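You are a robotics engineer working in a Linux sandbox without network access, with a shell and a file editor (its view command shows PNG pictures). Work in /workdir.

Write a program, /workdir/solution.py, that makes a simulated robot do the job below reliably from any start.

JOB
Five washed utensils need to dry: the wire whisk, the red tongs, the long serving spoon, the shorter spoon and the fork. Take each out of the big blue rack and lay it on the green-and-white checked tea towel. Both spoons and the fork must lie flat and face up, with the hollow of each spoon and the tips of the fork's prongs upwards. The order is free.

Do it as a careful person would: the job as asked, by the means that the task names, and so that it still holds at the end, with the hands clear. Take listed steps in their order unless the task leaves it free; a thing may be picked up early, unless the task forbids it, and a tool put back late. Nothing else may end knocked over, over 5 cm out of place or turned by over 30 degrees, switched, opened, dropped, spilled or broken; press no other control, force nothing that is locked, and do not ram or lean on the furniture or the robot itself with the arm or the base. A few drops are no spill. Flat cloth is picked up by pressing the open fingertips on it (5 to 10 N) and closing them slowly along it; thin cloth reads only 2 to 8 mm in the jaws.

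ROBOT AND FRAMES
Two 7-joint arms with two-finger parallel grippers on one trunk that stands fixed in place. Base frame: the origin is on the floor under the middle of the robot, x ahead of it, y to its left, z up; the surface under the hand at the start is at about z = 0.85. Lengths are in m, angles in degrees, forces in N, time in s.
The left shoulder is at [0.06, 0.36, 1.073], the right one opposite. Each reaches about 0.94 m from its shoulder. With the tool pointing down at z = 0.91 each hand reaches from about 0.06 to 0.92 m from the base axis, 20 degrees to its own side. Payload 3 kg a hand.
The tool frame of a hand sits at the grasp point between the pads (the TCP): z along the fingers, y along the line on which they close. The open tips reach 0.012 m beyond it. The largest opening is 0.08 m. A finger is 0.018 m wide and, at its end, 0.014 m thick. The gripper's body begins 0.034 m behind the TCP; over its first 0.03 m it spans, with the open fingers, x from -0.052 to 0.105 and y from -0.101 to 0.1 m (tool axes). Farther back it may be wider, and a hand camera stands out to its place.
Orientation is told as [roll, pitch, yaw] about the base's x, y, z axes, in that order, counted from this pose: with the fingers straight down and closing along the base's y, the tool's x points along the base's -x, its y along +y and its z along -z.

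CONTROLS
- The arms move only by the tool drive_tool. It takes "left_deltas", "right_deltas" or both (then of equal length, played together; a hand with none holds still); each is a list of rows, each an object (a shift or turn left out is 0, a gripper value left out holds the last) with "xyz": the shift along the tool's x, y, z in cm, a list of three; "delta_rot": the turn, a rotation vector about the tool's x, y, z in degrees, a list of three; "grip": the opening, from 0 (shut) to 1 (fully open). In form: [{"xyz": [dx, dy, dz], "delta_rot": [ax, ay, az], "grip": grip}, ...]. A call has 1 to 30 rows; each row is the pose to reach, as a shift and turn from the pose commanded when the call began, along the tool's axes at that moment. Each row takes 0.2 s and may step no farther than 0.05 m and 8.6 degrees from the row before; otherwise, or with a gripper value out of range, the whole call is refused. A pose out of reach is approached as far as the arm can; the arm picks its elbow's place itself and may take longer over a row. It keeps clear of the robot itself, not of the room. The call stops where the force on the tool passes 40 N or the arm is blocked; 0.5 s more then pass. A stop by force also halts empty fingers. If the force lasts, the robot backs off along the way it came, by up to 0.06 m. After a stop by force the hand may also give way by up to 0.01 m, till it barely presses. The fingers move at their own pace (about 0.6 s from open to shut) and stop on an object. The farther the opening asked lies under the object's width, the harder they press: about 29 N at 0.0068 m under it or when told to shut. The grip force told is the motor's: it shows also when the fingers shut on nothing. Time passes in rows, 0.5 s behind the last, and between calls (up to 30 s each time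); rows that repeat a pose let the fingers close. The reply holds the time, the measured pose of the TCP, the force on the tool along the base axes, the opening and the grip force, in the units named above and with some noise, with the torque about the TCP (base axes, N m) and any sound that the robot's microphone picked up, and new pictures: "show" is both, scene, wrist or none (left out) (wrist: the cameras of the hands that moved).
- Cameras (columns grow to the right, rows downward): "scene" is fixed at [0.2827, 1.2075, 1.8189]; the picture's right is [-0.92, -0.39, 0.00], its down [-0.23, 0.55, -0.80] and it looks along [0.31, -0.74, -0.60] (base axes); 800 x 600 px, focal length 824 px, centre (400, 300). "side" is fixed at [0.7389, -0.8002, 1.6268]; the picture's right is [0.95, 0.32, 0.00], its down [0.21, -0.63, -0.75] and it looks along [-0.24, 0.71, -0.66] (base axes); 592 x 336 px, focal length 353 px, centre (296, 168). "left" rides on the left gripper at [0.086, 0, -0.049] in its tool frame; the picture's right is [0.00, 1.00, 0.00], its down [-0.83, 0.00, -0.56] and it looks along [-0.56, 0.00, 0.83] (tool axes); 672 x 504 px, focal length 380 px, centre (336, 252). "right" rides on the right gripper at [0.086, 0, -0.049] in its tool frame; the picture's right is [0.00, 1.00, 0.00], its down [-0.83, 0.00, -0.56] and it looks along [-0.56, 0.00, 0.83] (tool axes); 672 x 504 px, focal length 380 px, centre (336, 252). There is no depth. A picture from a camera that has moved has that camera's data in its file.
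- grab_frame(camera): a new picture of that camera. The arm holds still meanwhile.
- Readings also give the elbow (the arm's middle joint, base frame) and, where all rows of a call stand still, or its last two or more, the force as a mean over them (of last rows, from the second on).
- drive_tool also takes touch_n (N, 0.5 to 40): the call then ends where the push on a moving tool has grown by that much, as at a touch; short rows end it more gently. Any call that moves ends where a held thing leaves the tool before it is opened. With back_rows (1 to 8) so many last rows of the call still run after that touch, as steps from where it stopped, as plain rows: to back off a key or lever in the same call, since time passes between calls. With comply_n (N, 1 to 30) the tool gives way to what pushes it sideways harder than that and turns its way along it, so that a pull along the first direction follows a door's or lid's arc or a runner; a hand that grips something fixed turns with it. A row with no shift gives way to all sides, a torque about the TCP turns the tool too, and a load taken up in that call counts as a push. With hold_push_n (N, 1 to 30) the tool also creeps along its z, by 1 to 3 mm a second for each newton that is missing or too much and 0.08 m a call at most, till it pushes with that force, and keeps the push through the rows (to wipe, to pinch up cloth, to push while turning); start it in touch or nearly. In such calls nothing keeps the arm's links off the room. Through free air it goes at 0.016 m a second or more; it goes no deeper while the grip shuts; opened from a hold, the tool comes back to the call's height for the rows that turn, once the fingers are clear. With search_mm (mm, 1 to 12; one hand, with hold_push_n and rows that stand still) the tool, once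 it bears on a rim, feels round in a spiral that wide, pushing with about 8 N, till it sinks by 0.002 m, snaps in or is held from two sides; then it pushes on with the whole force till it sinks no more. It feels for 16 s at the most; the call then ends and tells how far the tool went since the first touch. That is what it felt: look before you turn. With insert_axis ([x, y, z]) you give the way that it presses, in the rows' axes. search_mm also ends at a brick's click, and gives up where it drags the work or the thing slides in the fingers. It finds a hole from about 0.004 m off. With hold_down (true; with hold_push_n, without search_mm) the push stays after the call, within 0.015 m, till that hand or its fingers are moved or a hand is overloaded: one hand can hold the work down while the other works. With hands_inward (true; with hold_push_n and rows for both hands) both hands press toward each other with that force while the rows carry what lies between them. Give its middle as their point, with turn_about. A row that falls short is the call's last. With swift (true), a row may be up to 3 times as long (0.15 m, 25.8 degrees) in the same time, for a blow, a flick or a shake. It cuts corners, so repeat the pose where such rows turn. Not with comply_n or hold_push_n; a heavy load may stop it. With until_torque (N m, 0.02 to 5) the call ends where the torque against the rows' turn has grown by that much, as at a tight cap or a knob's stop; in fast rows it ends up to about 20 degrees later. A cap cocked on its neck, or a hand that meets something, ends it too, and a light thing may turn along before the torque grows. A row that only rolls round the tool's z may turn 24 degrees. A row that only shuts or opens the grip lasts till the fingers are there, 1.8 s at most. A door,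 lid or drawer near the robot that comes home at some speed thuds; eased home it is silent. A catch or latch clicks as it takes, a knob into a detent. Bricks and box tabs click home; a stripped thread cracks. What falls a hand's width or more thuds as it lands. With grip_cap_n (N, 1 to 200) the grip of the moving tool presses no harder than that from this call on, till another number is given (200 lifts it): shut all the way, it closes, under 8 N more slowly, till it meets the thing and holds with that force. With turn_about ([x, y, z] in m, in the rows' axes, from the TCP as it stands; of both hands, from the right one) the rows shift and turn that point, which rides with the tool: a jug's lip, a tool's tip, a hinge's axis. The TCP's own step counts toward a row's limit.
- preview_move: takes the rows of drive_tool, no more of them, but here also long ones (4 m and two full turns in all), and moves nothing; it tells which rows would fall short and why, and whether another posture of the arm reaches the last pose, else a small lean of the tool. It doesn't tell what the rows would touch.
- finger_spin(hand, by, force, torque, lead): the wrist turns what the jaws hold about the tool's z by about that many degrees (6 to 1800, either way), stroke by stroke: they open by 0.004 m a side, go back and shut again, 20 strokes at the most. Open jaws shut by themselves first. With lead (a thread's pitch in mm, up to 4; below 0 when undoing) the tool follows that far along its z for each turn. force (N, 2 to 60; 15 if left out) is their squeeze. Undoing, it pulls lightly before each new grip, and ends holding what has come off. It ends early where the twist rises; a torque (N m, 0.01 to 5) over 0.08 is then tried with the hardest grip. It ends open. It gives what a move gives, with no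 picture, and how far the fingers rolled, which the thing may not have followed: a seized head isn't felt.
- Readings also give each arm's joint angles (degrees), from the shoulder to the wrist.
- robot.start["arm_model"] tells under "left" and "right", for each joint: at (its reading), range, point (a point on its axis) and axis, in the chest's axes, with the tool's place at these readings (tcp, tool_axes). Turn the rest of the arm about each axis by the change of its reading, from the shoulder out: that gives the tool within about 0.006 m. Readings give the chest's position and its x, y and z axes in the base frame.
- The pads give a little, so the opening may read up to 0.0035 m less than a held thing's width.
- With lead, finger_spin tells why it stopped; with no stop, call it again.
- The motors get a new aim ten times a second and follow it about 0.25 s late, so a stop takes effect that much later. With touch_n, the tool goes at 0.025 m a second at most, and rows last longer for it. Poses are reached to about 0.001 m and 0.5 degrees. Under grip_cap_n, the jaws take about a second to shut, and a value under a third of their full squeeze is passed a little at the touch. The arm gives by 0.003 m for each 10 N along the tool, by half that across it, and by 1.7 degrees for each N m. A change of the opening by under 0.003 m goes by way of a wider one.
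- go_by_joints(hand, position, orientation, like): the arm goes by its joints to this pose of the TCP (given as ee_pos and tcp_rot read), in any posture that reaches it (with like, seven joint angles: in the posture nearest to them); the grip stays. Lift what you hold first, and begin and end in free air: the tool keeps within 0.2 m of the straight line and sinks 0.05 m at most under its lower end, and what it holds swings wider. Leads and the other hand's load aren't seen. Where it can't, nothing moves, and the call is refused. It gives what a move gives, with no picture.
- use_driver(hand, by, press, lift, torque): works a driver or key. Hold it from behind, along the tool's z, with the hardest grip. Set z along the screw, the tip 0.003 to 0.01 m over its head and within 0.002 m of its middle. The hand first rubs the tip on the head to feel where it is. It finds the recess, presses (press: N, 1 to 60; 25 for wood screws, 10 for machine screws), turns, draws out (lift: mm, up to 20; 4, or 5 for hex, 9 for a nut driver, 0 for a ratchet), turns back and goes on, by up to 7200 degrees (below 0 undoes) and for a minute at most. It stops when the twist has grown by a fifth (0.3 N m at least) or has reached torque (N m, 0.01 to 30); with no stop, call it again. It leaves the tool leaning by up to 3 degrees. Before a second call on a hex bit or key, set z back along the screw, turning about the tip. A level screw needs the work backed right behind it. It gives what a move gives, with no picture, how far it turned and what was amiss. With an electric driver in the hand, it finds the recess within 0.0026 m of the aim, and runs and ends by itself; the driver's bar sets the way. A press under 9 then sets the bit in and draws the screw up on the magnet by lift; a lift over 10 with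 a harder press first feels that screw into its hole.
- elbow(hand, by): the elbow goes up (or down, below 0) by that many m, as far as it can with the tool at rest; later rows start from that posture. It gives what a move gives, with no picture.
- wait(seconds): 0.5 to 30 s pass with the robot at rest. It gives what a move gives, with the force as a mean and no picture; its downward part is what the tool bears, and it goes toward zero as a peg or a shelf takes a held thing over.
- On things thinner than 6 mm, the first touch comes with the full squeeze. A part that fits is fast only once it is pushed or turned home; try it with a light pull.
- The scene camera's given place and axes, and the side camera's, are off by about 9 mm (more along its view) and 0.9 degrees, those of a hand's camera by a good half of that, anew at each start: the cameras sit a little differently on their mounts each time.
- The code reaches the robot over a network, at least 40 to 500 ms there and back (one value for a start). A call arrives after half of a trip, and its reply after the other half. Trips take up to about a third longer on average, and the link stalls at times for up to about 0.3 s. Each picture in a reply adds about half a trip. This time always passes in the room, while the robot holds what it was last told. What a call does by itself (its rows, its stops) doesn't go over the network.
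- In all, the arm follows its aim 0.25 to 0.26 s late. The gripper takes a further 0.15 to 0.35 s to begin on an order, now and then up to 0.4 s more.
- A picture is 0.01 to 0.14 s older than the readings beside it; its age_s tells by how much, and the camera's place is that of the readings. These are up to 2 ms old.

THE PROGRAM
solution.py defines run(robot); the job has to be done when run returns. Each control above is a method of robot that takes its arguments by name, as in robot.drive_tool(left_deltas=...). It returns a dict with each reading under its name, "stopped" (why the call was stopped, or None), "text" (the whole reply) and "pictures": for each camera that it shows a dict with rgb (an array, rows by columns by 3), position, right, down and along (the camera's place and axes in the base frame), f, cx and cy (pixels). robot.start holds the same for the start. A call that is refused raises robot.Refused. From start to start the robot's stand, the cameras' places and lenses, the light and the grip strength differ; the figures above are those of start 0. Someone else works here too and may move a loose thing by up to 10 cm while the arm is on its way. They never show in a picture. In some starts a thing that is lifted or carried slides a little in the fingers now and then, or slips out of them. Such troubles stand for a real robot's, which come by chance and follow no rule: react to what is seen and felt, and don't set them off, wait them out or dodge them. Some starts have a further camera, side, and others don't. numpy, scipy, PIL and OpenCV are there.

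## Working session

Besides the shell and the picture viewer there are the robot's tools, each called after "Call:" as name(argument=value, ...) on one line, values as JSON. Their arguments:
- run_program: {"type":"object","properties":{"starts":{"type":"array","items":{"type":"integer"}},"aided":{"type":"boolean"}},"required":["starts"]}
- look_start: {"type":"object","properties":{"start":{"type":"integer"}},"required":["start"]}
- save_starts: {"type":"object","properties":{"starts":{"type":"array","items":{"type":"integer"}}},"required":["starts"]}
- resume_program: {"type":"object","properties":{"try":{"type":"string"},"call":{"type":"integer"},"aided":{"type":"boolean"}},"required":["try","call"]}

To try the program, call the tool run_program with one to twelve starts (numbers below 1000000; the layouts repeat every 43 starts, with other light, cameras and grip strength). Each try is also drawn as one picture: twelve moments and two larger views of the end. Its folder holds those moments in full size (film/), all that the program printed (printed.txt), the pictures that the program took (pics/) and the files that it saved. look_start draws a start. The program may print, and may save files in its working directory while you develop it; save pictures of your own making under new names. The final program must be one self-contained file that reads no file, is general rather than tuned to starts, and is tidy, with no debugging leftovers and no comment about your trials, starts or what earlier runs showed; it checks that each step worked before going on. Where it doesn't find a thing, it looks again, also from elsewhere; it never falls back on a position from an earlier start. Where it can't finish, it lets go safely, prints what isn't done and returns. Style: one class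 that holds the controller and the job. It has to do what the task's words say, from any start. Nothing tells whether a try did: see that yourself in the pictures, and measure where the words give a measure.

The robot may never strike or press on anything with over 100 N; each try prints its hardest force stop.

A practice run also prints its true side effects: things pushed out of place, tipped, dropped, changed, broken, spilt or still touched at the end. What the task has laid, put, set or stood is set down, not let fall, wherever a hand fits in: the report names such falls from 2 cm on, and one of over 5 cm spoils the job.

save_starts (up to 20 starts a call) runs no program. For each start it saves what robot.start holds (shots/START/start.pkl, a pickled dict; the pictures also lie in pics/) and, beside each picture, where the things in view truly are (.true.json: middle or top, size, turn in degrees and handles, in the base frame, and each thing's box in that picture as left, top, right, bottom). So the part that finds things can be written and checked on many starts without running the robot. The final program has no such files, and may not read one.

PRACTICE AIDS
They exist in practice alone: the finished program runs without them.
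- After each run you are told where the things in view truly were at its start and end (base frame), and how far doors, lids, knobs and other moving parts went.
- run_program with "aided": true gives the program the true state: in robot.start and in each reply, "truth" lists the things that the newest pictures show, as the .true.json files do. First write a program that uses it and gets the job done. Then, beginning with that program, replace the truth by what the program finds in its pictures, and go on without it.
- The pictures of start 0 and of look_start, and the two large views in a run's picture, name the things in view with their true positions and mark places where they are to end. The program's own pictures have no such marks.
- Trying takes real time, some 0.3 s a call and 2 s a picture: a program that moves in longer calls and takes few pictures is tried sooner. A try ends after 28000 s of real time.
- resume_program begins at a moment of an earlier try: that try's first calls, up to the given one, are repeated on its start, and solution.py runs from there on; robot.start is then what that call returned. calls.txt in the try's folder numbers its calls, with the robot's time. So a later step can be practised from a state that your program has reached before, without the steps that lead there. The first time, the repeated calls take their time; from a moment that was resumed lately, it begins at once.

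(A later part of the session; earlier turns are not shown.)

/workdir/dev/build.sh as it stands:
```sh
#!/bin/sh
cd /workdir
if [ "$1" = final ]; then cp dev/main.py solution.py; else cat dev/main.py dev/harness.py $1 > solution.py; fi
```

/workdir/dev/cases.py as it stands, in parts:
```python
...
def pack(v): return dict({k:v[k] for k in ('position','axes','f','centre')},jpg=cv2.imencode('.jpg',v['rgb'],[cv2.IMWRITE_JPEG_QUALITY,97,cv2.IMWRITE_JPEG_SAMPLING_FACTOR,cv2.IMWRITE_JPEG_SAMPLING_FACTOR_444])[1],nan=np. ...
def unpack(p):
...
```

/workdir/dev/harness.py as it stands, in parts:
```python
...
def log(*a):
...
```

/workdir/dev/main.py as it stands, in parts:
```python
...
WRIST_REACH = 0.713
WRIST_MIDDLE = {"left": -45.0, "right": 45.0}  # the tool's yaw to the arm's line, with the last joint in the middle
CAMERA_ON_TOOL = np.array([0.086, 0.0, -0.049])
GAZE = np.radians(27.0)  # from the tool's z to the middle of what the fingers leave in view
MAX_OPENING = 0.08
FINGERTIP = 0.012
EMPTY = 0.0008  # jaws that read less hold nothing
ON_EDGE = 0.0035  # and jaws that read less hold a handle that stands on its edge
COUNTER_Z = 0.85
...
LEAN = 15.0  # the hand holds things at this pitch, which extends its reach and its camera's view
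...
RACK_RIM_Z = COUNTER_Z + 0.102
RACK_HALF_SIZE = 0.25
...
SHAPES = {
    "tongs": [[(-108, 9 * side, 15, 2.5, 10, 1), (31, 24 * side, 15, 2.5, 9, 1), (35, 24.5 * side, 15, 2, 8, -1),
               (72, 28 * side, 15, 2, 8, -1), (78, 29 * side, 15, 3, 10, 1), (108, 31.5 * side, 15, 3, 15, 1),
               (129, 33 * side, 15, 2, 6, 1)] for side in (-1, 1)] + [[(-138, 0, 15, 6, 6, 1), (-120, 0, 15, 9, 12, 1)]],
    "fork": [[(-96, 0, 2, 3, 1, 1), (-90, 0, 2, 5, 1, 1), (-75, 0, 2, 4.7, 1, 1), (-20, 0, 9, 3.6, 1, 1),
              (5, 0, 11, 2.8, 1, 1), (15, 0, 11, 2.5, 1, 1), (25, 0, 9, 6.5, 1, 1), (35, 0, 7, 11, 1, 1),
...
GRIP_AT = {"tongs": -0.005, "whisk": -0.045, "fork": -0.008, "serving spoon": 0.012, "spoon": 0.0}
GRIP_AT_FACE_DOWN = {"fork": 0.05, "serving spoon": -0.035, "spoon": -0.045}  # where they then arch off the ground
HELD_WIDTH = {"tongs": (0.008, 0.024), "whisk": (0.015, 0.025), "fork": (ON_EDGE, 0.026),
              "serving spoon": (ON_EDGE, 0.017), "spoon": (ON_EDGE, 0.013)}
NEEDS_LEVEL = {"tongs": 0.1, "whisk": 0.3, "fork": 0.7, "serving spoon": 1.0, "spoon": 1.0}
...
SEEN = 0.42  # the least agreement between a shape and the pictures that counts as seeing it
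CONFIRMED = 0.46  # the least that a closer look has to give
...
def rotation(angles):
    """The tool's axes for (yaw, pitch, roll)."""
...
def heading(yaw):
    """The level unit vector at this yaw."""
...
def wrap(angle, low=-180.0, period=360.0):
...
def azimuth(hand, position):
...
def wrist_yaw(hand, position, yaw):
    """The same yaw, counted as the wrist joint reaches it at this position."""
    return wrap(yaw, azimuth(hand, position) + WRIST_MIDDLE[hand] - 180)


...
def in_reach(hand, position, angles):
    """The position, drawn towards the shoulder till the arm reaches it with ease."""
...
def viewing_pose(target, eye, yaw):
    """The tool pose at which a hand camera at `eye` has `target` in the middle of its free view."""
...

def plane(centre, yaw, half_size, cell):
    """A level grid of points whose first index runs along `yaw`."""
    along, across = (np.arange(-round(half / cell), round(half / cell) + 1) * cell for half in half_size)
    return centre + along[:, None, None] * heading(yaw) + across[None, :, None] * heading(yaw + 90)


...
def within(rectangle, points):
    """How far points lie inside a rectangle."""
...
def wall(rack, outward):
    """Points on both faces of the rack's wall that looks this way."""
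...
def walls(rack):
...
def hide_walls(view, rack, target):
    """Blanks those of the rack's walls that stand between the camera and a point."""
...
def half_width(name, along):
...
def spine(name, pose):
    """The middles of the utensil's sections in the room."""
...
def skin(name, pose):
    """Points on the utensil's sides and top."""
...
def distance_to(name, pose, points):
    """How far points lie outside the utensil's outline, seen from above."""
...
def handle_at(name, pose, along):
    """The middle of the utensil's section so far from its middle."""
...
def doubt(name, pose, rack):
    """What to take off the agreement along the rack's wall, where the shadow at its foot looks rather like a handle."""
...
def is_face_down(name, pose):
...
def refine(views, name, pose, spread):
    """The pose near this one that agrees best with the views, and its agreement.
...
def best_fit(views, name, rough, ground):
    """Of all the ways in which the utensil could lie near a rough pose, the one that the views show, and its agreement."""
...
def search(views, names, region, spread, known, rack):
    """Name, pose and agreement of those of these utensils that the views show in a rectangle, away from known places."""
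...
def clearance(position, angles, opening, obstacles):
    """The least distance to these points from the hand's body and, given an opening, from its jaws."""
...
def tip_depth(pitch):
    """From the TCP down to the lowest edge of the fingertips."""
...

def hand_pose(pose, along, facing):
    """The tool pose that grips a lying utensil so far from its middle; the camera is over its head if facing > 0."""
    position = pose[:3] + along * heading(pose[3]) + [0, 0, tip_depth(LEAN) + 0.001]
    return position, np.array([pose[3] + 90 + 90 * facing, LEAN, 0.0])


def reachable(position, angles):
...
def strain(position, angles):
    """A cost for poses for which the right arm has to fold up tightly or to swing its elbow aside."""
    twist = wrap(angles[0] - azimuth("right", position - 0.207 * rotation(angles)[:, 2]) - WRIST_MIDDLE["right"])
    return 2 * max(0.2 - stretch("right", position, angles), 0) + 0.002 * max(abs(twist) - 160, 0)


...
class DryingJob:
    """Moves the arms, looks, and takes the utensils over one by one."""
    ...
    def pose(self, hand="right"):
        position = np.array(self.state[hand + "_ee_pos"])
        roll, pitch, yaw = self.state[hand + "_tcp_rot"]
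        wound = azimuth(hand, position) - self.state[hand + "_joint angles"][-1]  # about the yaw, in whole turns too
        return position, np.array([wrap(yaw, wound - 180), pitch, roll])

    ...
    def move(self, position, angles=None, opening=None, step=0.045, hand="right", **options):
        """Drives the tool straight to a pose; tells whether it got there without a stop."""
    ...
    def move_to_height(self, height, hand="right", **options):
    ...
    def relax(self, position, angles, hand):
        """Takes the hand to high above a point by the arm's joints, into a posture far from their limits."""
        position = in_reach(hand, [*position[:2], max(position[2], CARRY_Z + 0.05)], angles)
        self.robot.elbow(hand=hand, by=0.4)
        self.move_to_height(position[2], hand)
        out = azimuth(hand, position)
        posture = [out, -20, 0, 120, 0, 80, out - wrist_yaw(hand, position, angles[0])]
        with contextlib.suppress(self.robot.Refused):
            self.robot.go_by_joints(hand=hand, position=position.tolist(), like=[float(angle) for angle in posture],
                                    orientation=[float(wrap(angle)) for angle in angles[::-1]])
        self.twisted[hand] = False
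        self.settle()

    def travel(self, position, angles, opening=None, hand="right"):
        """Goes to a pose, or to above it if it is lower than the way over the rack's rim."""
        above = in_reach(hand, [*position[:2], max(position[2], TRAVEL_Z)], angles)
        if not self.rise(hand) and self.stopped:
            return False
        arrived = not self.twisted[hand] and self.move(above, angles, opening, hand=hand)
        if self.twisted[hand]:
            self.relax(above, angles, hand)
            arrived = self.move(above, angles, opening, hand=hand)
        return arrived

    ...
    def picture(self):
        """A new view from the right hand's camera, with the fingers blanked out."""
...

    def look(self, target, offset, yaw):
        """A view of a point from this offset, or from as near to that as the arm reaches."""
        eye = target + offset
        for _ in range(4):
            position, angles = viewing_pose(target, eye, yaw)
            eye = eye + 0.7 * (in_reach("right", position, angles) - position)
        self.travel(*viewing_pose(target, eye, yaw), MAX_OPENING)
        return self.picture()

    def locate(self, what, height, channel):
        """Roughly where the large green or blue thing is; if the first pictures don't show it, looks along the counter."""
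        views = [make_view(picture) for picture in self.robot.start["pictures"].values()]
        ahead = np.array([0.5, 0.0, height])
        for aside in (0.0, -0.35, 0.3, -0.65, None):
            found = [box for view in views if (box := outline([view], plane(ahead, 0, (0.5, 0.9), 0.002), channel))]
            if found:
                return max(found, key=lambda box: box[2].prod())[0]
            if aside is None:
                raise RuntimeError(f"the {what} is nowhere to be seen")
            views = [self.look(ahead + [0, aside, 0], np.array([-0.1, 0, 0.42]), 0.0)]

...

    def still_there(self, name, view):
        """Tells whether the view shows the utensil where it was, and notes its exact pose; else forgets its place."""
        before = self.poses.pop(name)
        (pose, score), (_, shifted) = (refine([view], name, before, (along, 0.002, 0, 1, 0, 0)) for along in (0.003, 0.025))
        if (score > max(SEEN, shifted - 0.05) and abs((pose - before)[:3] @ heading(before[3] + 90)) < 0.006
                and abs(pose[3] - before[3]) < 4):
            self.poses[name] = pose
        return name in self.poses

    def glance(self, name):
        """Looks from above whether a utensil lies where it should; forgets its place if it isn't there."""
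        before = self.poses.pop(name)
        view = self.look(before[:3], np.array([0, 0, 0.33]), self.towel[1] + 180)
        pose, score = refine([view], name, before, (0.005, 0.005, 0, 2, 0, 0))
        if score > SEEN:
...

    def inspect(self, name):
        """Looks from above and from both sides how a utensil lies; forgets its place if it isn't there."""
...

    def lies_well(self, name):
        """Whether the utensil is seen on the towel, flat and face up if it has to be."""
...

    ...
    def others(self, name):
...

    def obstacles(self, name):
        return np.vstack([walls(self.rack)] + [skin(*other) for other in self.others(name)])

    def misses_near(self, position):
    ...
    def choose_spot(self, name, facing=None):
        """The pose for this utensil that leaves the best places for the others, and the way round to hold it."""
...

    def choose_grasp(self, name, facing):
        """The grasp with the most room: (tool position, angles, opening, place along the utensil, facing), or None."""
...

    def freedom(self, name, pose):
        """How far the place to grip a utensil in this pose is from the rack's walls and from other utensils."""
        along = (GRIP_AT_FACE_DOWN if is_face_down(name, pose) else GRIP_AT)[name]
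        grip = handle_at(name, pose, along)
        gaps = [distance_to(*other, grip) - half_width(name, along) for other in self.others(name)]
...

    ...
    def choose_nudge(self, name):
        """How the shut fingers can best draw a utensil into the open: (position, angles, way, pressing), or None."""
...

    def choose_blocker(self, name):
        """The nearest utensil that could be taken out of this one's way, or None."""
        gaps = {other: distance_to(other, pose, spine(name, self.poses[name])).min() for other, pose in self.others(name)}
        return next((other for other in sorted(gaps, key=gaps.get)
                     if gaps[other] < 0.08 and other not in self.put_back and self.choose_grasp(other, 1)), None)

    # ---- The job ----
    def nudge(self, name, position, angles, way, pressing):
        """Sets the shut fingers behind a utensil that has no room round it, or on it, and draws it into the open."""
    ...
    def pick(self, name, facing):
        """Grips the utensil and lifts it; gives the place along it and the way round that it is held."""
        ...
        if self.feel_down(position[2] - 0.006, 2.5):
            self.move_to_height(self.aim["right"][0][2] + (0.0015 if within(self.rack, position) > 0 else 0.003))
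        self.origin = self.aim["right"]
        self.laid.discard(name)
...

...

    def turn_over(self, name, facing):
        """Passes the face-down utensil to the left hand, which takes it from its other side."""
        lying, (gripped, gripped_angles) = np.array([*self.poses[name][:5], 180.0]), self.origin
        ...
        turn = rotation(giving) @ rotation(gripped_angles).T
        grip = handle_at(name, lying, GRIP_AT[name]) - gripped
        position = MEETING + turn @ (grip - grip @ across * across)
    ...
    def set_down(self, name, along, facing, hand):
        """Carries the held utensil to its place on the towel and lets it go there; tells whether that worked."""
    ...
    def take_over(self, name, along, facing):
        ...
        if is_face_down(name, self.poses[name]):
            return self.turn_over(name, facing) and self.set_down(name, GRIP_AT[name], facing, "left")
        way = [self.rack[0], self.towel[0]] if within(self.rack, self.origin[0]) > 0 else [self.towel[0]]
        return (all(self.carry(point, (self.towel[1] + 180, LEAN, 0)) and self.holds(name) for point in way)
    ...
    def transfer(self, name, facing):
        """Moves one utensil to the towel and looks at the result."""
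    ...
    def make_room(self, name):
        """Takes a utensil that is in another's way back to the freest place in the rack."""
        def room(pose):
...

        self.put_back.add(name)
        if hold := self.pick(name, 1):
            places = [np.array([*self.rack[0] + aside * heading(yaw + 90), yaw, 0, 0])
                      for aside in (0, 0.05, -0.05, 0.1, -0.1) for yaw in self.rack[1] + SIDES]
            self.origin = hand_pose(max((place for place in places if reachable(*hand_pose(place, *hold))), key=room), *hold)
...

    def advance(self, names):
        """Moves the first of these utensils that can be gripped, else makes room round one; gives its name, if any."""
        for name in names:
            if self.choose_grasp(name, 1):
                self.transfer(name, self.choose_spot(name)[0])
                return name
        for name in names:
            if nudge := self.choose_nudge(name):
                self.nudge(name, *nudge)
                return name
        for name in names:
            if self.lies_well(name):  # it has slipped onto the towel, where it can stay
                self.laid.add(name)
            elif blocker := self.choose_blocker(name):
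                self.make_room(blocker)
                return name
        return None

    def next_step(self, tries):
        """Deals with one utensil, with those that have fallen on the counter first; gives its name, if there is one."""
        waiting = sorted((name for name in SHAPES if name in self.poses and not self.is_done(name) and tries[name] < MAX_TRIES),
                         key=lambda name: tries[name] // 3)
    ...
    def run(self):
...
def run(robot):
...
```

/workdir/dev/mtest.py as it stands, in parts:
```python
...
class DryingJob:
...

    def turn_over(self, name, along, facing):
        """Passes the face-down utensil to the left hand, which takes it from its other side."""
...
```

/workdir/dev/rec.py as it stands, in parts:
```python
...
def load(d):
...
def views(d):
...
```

View /workdir/dev/v.png

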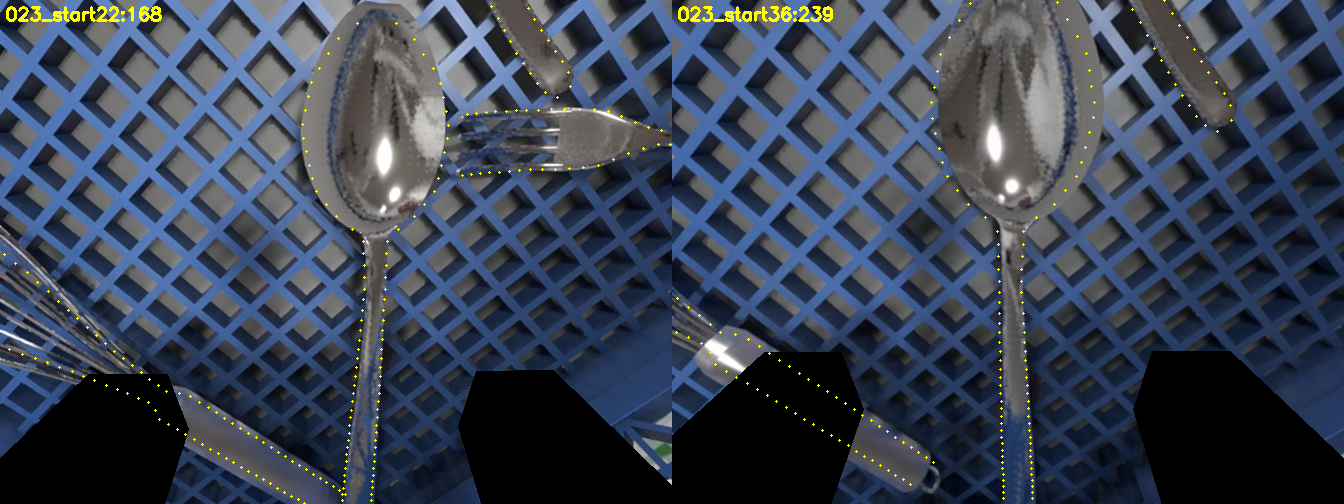

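```bash
cd /workdir; cat dev/cases.py | head -40; cat > dev/cases3.py <<'E'
# cache of the close looks before each pick
import sys,glob,os,re; sys.path.insert(0,'dev')
from cases import *
out=[]
for d in sys.argv[1:]:
    if not os.path.exists(d+'/rec.pkl'): continue
    V,info=views(d); N=pickle.load(open(d+'/notes.pkl','rb')); L=open(d+'/log.txt').read()
    for v in V:
        m=re.search(r'\[%d\]   fit ([a-z ]+) \('%v['call'],L)
        if not m or v['position'][2]>1.03 or not re.search(r'^\[\d+\] (\w+)',L[m.start():],re.M).group(1)=='pick': continue
        name=m.group(1); old=[n[3] for n in N if n[0]<v['call'] and n[1]!='search' and name in n[3]]; srch=[n for n in N if n[0]<v['call'] and name in n[3]][-1]
        pose=srch[3][name][0] if srch[1]=='search' else srch[3][name]
        if name in v['truth']: out.append(dict(run=d[5:],call=v['call'],name=name,pose=pose,T=v['truth'],view=pack(v)))
pickle.dump(out,open('/tmp/cases3.pkl','wb')); print(len(out))
E
OMP_NUM_THREADS=1 python3 dev/cases3.py runs/019* runs/022* runs/023* runs/017*
```

```text
# cache of recorded inspects: python3 dev/cases.py  -> dev/cases.pkl
import sys,glob,os; sys.path.insert(0,'dev')
from rec import *
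import main,re
from main import *
def pack(v): return dict({k:v[k] for k in ('position','axes','f','centre')},jpg=cv2.imencode('.jpg',v['rgb'],[cv2.IMWRITE_JPEG_QUALITY,97,cv2.IMWRITE_JPEG_SAMPLING_FACTOR,cv2.IMWRITE_JPEG_SAMPLING_FACTOR_444])[1],nan=np.packbits(np.isnan(v['colour'][...,0])))
def unpack(p):
    rgb=cv2.imdecode(p['jpg'],1); c=make_view(dict(rgb=rgb,position=0,right=0,down=0,along=0,f=0,cx=0,cy=0))['colour'].astype(np.float32)
    c[np.unpackbits(p['nan']).reshape(504,672)>0]=np.nan; return dict(p,colour=c,rgb=rgb)
if __name__=='__main__':
  for d in sys.argv[1:]:
    if not os.path.exists(d+'/rec.pkl'): continue
    L=open(d+'/log.txt').read(); V,info=views(d); out=[]; plain={}
    for c,name in re.findall(r'\[(\d+)\] inspect \((.*?)\)',L):
        fits=re.findall(rf'\[{c}\]   fit {name} \(\[(.*?)\] (\S+)\)',L)
        if len(fits)<2: continue
        vs=[v for v in V if v['call']<=int(c)][-3:]
        if name not in vs[-1]['truth']: continue
        T=vs[-1]['truth'][name]; before=np.array(eval(max(fits[:2],key=lambda f:float(f[1]))[0]))
        N=[n for n in pickle.load(open(d+'/notes.pkl','rb')) if n[0]<=vs[0]['call'] and name in n[3]]
        if N:
            b=N[-1][3][name]; b=b[0] if isinstance(b,tuple) else b
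            if np.linalg.norm(b[:2]-before[:2])<0.04: before=b
        real=np.linalg.norm(before[:2]-T['centre'][:2])<0.04
        key=(name,real,*np.round(before[:2]/0.02).astype(int),T['tilt']//30); plain[key]=plain.get(key,0)+1
        if plain[key]>1: continue
        out.append(dict(run=d[5:],call=int(c),name=name,before=before,real=real,T=T,rack=info['rack'],towel=info['towel'],views=[pack(v) for v in vs]))
    os.makedirs('/tmp/cases',exist_ok=True); pickle.dump(out,open('/tmp/cases/'+d[5:]+'.pkl','wb')); print(d,len(out),sum(not o['real'] for o in out),end='; ')
187
```

```bash
cd /workdir; cat > dev/t33.py <<'E'
import sys; sys.path.insert(0,'dev')
from cases import *
cv2.setNumThreads(1)
C=pickle.load(open('/tmp/cases3.pkl','rb'))
def half(v): return dict(v,colour=cv2.resize(v['colour'],None,fx=0.5,fy=0.5,interpolation=cv2.INTER_AREA),f=v['f']/2,centre=(v['centre']-0.5)/2)
for label,f,ex in (('now',lambda v:v,(0,1,0,0)),('half',half,(0,1,0,0)),('half+z',half,(0.001,1,1,2))):
    stay=[];moved=[]
    for c in C:
        n,b,t=c['name'],c['pose'],c['T'][c['name']]; v=f(unpack(c['view']))
        mid=(lambda s:(s.min(0)+s.max(0))/2)(skin(n,b)); off=np.linalg.norm(b[:2]-t['centre'][:2]); dy=abs(wrap(b[3]-t['yaw']))
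        (p,s),(q,u)=(refine([v],n,b,(a,0.002,*ex)) for a in (0.003,0.025))
        side=abs((p-b)[:3]@heading(b[3]+90)); ok=s>max(SEEN,u-0.05) and side<0.006 and abs(p[3]-b[3])<4
        rec=(round(float(s),2),round(float(u),2),int(1000*np.linalg.norm((q-b)[:2])),'ok' if ok else 'NO',f"{c['run'][1:3]}_{c['run'][9:]}:{c['call']}{n[:2]}",int(off*1000),int(dy))
        (moved if off>0.02 or dy>8 else stay).append(rec)
    j=lambda L:'; '.join(' '.join(map(str,r)) for r in L)
    print(label,len(stay),'stay',np.percentile([r[0] for r in stay],[5,25,50]).round(2),'| refused:',j([r for r in stay if r[3]=='NO'])); print('   moved',j(moved),flush=True)
E
OMP_NUM_THREADS=1 python3 dev/t33.py
```

```text
now 177 stay [0.54 0.7  0.79] | refused: 0.64 0.72 3 NO 19_27:64wh 2 0; 0.72 0.77 15 NO 19_32:123se 2 0; 0.86 0.94 8 NO 23_18:392sp 1 0; 0.47 0.55 16 NO 23_22:168se 1 0; 0.45 0.54 14 NO 23_22:199se 3 0; 0.47 0.52 12 NO 23_22:286se 4 0; 0.47 0.54 16 NO 23_36:239se 3 0; 0.6 0.66 23 NO 17_22:200se 2 0; 0.65 0.7 26 NO 17_22:322se 1 1
   moved 0.26 0.26 31 NO 19_27:94fo 62 3; 0.2 0.31 143 NO 19_30:61wh 69 5; 0.45 0.81 78 NO 19_31:148se 86 2; 0.4 0.39 55 NO 19_34:121se 88 0; 0.26 0.36 120 NO 19_34:283se 352 90; 0.23 0.25 56 NO 19_35:101fo 77 0; 0.23 0.22 22 NO 22_30:63fo 83 5; 0.41 0.44 25 NO 22_34:62fo 74 3; 0.27 0.27 7 NO 23_18:29to 77 8; 0.3 0.37 51 NO 23_35:524se 23 3
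half 177 stay [0.71 0.84 0.98] | refused: 0.96 1.04 8 NO 23_18:470sp 1 0; 0.87 0.94 0 NO 17_21:258sp 1 1; 0.8 0.85 15 NO 17_22:322se 1 1; 0.71 0.78 14 NO 17_22:352se 2 1; 0.82 0.88 8 NO 17_22:481se 1 1
   moved 0.3 0.32 37 NO 19_27:94fo 62 3; 0.24 0.36 143 NO 19_30:61wh 69 5; 0.53 1.09 86 NO 19_31:148se 86 2; 0.55 1.1 85 NO 19_34:121se 88 0; 0.35 0.47 101 NO 19_34:283se 352 90; 0.25 0.26 25 NO 19_35:101fo 77 0; 0.2 0.26 75 NO 22_30:63fo 83 5; 0.48 0.66 21 NO 22_34:62fo 74 3; 0.34 0.44 30 NO 23_18:29to 77 8; 0.36 0.46 46 NO 23_35:524se 23 3
half+z 177 stay [0.8  0.91 1.03] | refused: 
   moved 0.31 0.35 29 NO 19_27:94fo 62 3; 0.26 0.37 144 NO 19_30:61wh 69 5; 0.55 1.09 88 NO 19_31:148se 86 2; 0.56 1.1 86 NO 19_34:121se 88 0; 0.35 0.51 129 NO 19_34:283se 352 90; 0.35 0.34 25 NO 19_35:101fo 77 0; 0.21 0.29 76 NO 22_30:63fo 83 5; 0.5 1.18 75 NO 22_34:62fo 74 3; 0.39 0.41 26 NO 23_18:29to 77 8; 0.4 0.39 72 NO 23_35:524se 23 3
```

```bash
cd /workdir; python3 - <<'E'
s=open('dev/main.py').read()
def rep(a,b,n=1):
    global s
    assert s.count(a)==n,(a,s.count(a))
    s=s.replace(a,b)
def swap(first,nxt,new):
    global s
    a=s.index(first); b=s.index(nxt,a); s=s[:a]+new+s[b:]
# left arm's joints are mirrored
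rep('''WRIST_MIDDLE = {"left": -45.0, "right": 45.0}  # the tool's yaw to the arm's line, with the last joint in the middle
''','''MIRROR = {"left": -1, "right": 1}  # the way that an arm's upright joints count
WRIST_MIDDLE = 45.0  # the right tool's yaw to the arm's line, with the last joint in the middle
''')
rep('azimuth(hand, position) + WRIST_MIDDLE[hand] - 180','azimuth(hand, position) + MIRROR[hand] * WRIST_MIDDLE - 180')
rep('WRIST_MIDDLE["right"]','WRIST_MIDDLE')
rep('''        wound = azimuth(hand, position) - self.state[hand + "_joint angles"][-1]  # about the yaw, in whole turns too
''','''        wound = azimuth(hand, position) - MIRROR[hand] * self.state[hand + "_joint angles"][-1]  # the yaw, roughly
''')
rep('''        posture = [out, -20, 0, 120, 0, 80, out - wrist_yaw(hand, position, angles[0])]
''','''        posture = [MIRROR[hand] * out, -20, 0, 120, 0, 80, MIRROR[hand] * (out - wrist_yaw(hand, position, angles[0]))]
''')
# face-down grips
rep('''GRIP_AT_FACE_DOWN = {"fork": 0.05, "serving spoon": -0.035, "spoon": -0.045}  # where they then arch off the ground
''','''GRIP_AT_FACE_DOWN = {"fork": 0.05, "serving spoon": -0.005, "spoon": -0.033}  # where they are then off the ground
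HANDS_APART = 0.033  # along a handle that both hands hold
''')
rep('''def hand_pose(pose, along, facing):
    """The tool pose that grips a lying utensil so far from its middle; the camera is over its head if facing > 0."""
    position = pose[:3] + along * heading(pose[3]) + [0, 0, tip_depth(LEAN) + 0.001]
    return position, np.array([pose[3] + 90 + 90 * facing, LEAN, 0.0])
''','''def grip_place(name, pose):
    return (GRIP_AT_FACE_DOWN if is_face_down(name, pose) else GRIP_AT)[name]


def hand_pose(pose, along, facing, pitch=LEAN):
    """The tool pose that grips a lying utensil so far from its middle; the camera is over its head if facing > 0."""
    position = pose[:3] + along * heading(pose[3]) + [0, 0, tip_depth(pitch) + 0.001]
    return position, np.array([pose[3] + 90 + 90 * facing, pitch, 0.0])
''')
swap('    def choose_grasp(self','    def freedom(self','''    def choose_grasp(self, name, facing=1, without=()):
        """The grasp with the most room: (tool position, angles, opening, place along the utensil, facing), or None."""
        pose, obstacles, options = self.poses[name], self.obstacles(name, without), []
        ground, own, best = self.ground(pose), skin(name, pose), grip_place(name, pose)
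        slides, pitches = (((0.0, -0.008, 0.008), (0.0, LEAN)) if is_face_down(name, pose)  # flat tips hold it better
                           else ((0.0, -0.012, 0.012, -0.025, -0.04), (LEAN,)))
        for way, slide, pitch in itertools.product((1, -1), slides, pitches):
            handle = handle_at(name, pose, best + slide)
            base = handle[2] - 0.009 if handle[2] > ground + 0.022 else ground  # it may be propped on something
            position, angles = hand_pose(np.array([*handle[:2], base, *pose[3:]]), 0.0, way, pitch)
            if not reachable(position, angles) or clearance(position, angles, None, own) < 0:
                continue
            for aside, play in itertools.product(np.arange(-0.028, 0.029, 0.004), (0.012, 0.008, 0.005)):
                opening = 2 * (half_width(name, best + slide) + abs(aside) + play)
                spot = position + aside * heading(pose[3] + 90)
                if opening <= MAX_OPENING and (room := clearance(spot, angles, opening, obstacles)) > 0.002:
                    cost = (0.03 * NEEDS_LEVEL[name] * (way != facing) + 0.7 * abs(slide) + 0.001 * pitch + abs(aside)
                            - play - 3 * min(room, 0.006) + strain(spot, angles) + 0.012 * self.misses_near(spot))
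                    options.append((cost, (spot, angles, opening, best + slide, way)))
        return min(options, key=lambda option: option[0])[1] if options else None

''')
rep('''        along = (GRIP_AT_FACE_DOWN if is_face_down(name, pose) else GRIP_AT)[name]
''','''        along = grip_place(name, pose)
''')
rep('''    def obstacles(self, name):
        return np.vstack([walls(self.rack)] + [skin(*other) for other in self.others(name)])
''','''    def obstacles(self, name, without=()):
        return np.vstack([walls(self.rack)] + [skin(*other) for other in self.others(name) if other[0] not in without])
''')
swap('    def choose_blocker(self','    # ---- The job','''    def choose_blocker(self, name):
        """The utensil to take out of this one's way, or None: the nearest, unless another alone makes enough room."""
        grip = handle_at(name, self.poses[name], grip_place(name, self.poses[name]))
        options = [(self.choose_grasp(name, without=[other]) is None, gap, other) for other, pose in self.others(name)
                   if (gap := distance_to(other, pose, grip)) < 0.11 and other not in self.put_back and self.choose_grasp(other)]
        return min(options)[2] if options else None

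''')
rep('''            self.move_to_height(self.aim["right"][0][2] + (0.0015 if within(self.rack, position) > 0 else 0.003))
''','''            play = 0.0006 if is_face_down(name, self.poses[name]) else 0.0015 if within(self.rack, position) > 0 else 0.003
            self.move_to_height(self.aim["right"][0][2] + play)
''')
rep('def turn_over(self, name, facing):','def turn_over(self, name, along, facing):')
rep('''        """Passes the face-down utensil to the left hand, which takes it from its other side."""''','''        """Passes the face-down utensil to the left hand, which takes it from its other side, so far from its middle."""''')
rep('grip = handle_at(name, lying, GRIP_AT[name]) - gripped','grip = handle_at(name, lying, along) - gripped')
rep('''            return self.turn_over(name, facing) and self.set_down(name, GRIP_AT[name], facing, "left")
''','''            along = GRIP_AT[name] if abs(GRIP_AT[name] - along) > HANDS_APART else along + HANDS_APART
            return self.turn_over(name, along, facing) and self.set_down(name, along, facing, "left")
''')
rep('''        self.put_back.add(name)
        if hold := self.pick(name, 1):
''','''        if hold := self.pick(name, 1):
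            self.put_back.add(name)
''')
swap('    def advance(self','    def next_step(self','''    def advance(self, names):
        """Moves the first of these utensils that can be gripped, else makes room round one; gives its name, if any."""
        for name in names:
            if self.choose_grasp(name):
                self.transfer(name, self.choose_spot(name)[0])
                return name
        for name in names:
            if self.lies_well(name):  # it has slipped onto the towel, where it can stay
                self.laid.add(name)
                continue
            blocker = self.choose_blocker(name)
            nudge = None if blocker and self.choose_grasp(name, without=SHAPES) else self.choose_nudge(name)
            if nudge:
                self.nudge(name, *nudge)
            elif blocker:
                self.make_room(blocker)
            if nudge or blocker:
                return name
        return None

''')
# looks
rep('''        arrived = not self.twisted[hand] and self.move(above, angles, opening, hand=hand)
        if self.twisted[hand]:
''','''        arrived = not self.twisted[hand] and self.move(above, angles, opening, hand=hand)
        if not arrived and (self.twisted[hand] or not self.stopped):
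''')
swap('    def look(self','    def locate(self','''    def viewpoint(self, target, offset, yaw):
        """The tool pose that views a point from this offset, or from as near to that as the hand can safely go."""
        eye = target + offset
        for _ in range(5):
            position, angles = viewing_pose(target, eye, yaw)
            allowed = in_reach("right", position, angles)
            if self.rack is not None:  # tall things may stand behind the rack
                allowed[0] = min(allowed[0], self.rack[0][0] + RACK_HALF_SIZE - HAND_RADIUS)
            eye = eye + 0.7 * (allowed - position)
        return viewing_pose(target, eye, yaw)

    def look(self, target, offset, yaw):
        self.travel(*self.viewpoint(target, offset, yaw), MAX_OPENING)
        return self.picture()

''')
rep('''FINGERTIP = 0.012
''','''FINGERTIP = 0.012
HAND_RADIUS = 0.13
''')
swap('    def still_there(self','    def glance(self','''    def still_there(self, name, close_view):
        """Tells whether the view shows the utensil where it was, and notes its exact place; else forgets it."""
        before, view = self.poses.pop(name), halved(close_view)
        (pose, score), (_, shifted) = (refine([view], name, before, (along, 0.002, 0.001, 1, 1, 2)) for along in (0.003, 0.025))
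        if (score > max(CONFIRMED, shifted - 0.1) and abs((pose - before)[:3] @ heading(before[3] + 90)) < 0.006
                and abs(pose[3] - before[3]) < 4):
            self.poses[name] = np.where([1, 1, 0, 1, 0, 0], pose, before)
        return name in self.poses

''')
rep('''def plane(centre''','''def halved(view):
    return dict(view, colour=cv2.resize(view["colour"], None, fx=0.5, fy=0.5, interpolation=cv2.INTER_AREA),
                f=view["f"] / 2, centre=(view["centre"] - 0.5) / 2)


def plane(centre''')
swap('    def inspect(self','    def lies_well(self','''    def side_looks(self, target, yaw):
        """Offset and yaw for the two best slanted looks at a thing that lies along `yaw`: within reach, past no wall."""
        out, options = azimuth("right", target), []
        for turn in (90, -90, 50, -50, 130, -130):
            offset = [0, 0, 0.21] - 0.18 * heading(yaw + turn)
            look = offset, out + np.clip(wrap(yaw + turn - out, -135), -105, 190)
            position, angles = self.viewpoint(target, *look)
            short = np.linalg.norm(position + rotation(angles) @ CAMERA_ON_TOOL - target - offset)
            at_rim = target + offset * (RACK_RIM_Z - target[2]) / offset[2]
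            hidden = within(self.rack, at_rim) * within(self.rack, target) < 0
            options.append((short + 0.12 * hidden + 0.0015 * abs(abs(turn) - 90), turn, look))
        pairs = [pair for pair in itertools.combinations(options, 2) if abs(pair[0][1] - pair[1][1]) > 60]
        return [look for _, _, look in min(pairs, key=lambda pair: pair[0][0] + pair[1][0])]

    def inspect(self, name):
        """Looks from above and from two sides how a utensil lies; forgets its place if it isn't there."""
        before = self.poses.pop(name)
        head = spine(name, before)[-20]
        views = [self.look(before[:3], np.array([0, 0, 0.33]), self.towel[1] + 180)]
        views += [hide_walls(self.look(head, *look), self.rack, head) for look in self.side_looks(head, before[3])]
        pose, score = best_fit(views, name, before, self.ground(before))
        if score - doubt(name, pose, self.rack) > CONFIRMED:
            self.poses[name] = pose

''')
open('dev/main.py','w').write(s)
E
cat > dev/exp12.py <<'E'

# practice: let utensils fall at a random place on their real way, and let the program recover
def _run(robot):
    LIMIT[0] = 1500
    job = DryingJob(robot); rnd = np.random.default_rng(int(robot.start['right_ee_pos'][0] * 1e4) + SEED); left = [None]; tried = set()
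    take_over = job.take_over; drive = robot.drive_tool
    def taking(name, along, facing):
        if name not in tried and rnd.random() < CHANCE[name]: left[0] = int(rnd.integers(2, 30)); log('DROP', name, left[0])
        tried.add(name); out = take_over(name, along, facing); left[0] = None
        return out
    def driving(**kw):
        rows = kw.get('right_deltas')
        if left[0] is not None and rows and 'touch_n' not in kw:
            if left[0] < len(rows):
                kw['right_deltas'] = rows[:left[0]] + [dict(rows[min(left[0] + k, len(rows) - 1)], grip=0.5) for k in range(3)]; left[0] = None
                out = drive(**kw); out['stopped'] = 'dropped on purpose'; return out
            left[0] -= len(rows)
        return drive(**kw)
    job.take_over = taking; robot.drive_tool = driving
    job.run()
SEED = 0
CHANCE = {'tongs': 0.3, 'fork': 0.5, 'serving spoon': 0.6, 'whisk': 0.4, 'spoon': 0.7}
E
dev/build.sh dev/exp12.py; python3 -m pyflakes solution.py 2>&1 | head; python3 -c "import solution"; cat > /tmp/s.py <<'E'
import sys; sys.path.insert(0,'dev')
from main import *
np.set_printoptions(precision=2,suppress=True)
j=DryingJob.__new__(DryingJob); j.rack=(np.array([.54,-.3,RACK_RIM_Z]),0.,np.full(2,.25))
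for t,y in (([.42,.35,.87],186),([.6,.36,.87],6),([.6,.06,.87],6),([.73,-.04,.87],0),([.74,-.35,.88],-90),([.36,-.4,.88],-90),([.5,-.3,.88],30)):
    t=np.array(t); print(t,y,[(o,round(a),*j.viewpoint(t,o,a)) for o,a in j.side_looks(t,y)])
E
python3 /tmp/s.py | sed 's/array//g; s/ \+/ /g'
```

```text
python3.13: No module named pyflakes
[0.42 0.35 0.87] 186 [(([-0.02, 0.18, 0.21]), 253, ([0.36, 0.36, 1.02]), ([253.11, 9.94, 22.12])), (([ 0.02, -0.18, 0.21]), 96, ([0.43, 0.27, 1.05]), ([ 96. , -13.6, 0. ]))]
[0.6 0.36 0.87] 6 [(([ 0.02, -0.18, 0.21]), 96, ([0.59, 0.25, 1.06]), ([ 96. , -16.73, -5.06])), (([-0.02, 0.18, 0.21]), 243, ([0.5 , 0.35, 1. ]), ([243.13, 29.54, 31.32]))]
[0.6 0.06 0.87] 6 [(([ 0.02, -0.18, 0.21]), 96, ([ 0.61, -0.02, 1.05]), ([ 96. , -13.6, -0. ])), (([-0.02, 0.18, 0.21]), -67, ([0.59, 0.13, 1.05]), ([-67.13, -10.28, -4.7 ]))]
[ 0.73 -0.04 0.87] 0 [(([-0.12, -0.14, 0.21]), 50, ([ 0.66, -0.11, 1.06]), ([ 50. , -15.32, -3.08])), (([-0.12, 0.14, 0.21]), -50, ([0.66, 0.03, 1.06]), ([-50. , -15.32, 3.08]))]
[ 0.74 -0.35 0.88] -90 [(([-0.14, 0.12, 0.21]), -40, ([ 0.66, -0.29, 1.07]), ([-40. , -15.55, 2.44])), (([-0.14, -0.12, 0.21]), 40, ([ 0.66, -0.41, 1.07]), ([ 40. , -15.55, -2.44]))]
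[ 0.36 -0.4 0.88] -90 [(([-0.18, 0. , 0.21]), 0, ([ 0.28, -0.4 , 1.06]), ([ -0. , -13.6, 0. ])), (([0.18, 0. , 0.21]), 180, ([ 0.44, -0.4 , 1.06]), ([180. , -13.6, 0. ]))]
[ 0.5 -0.3 0.88] 30 [(([ 0.09, -0.16, 0.21]), 120, ([ 0.54, -0.37, 1.06]), ([120. , -13.6, -0. ])), (([-0.09, 0.16, 0.21]), -60, ([ 0.46, -0.23, 1.06]), ([-60. , -13.6, 0. ]))]
```

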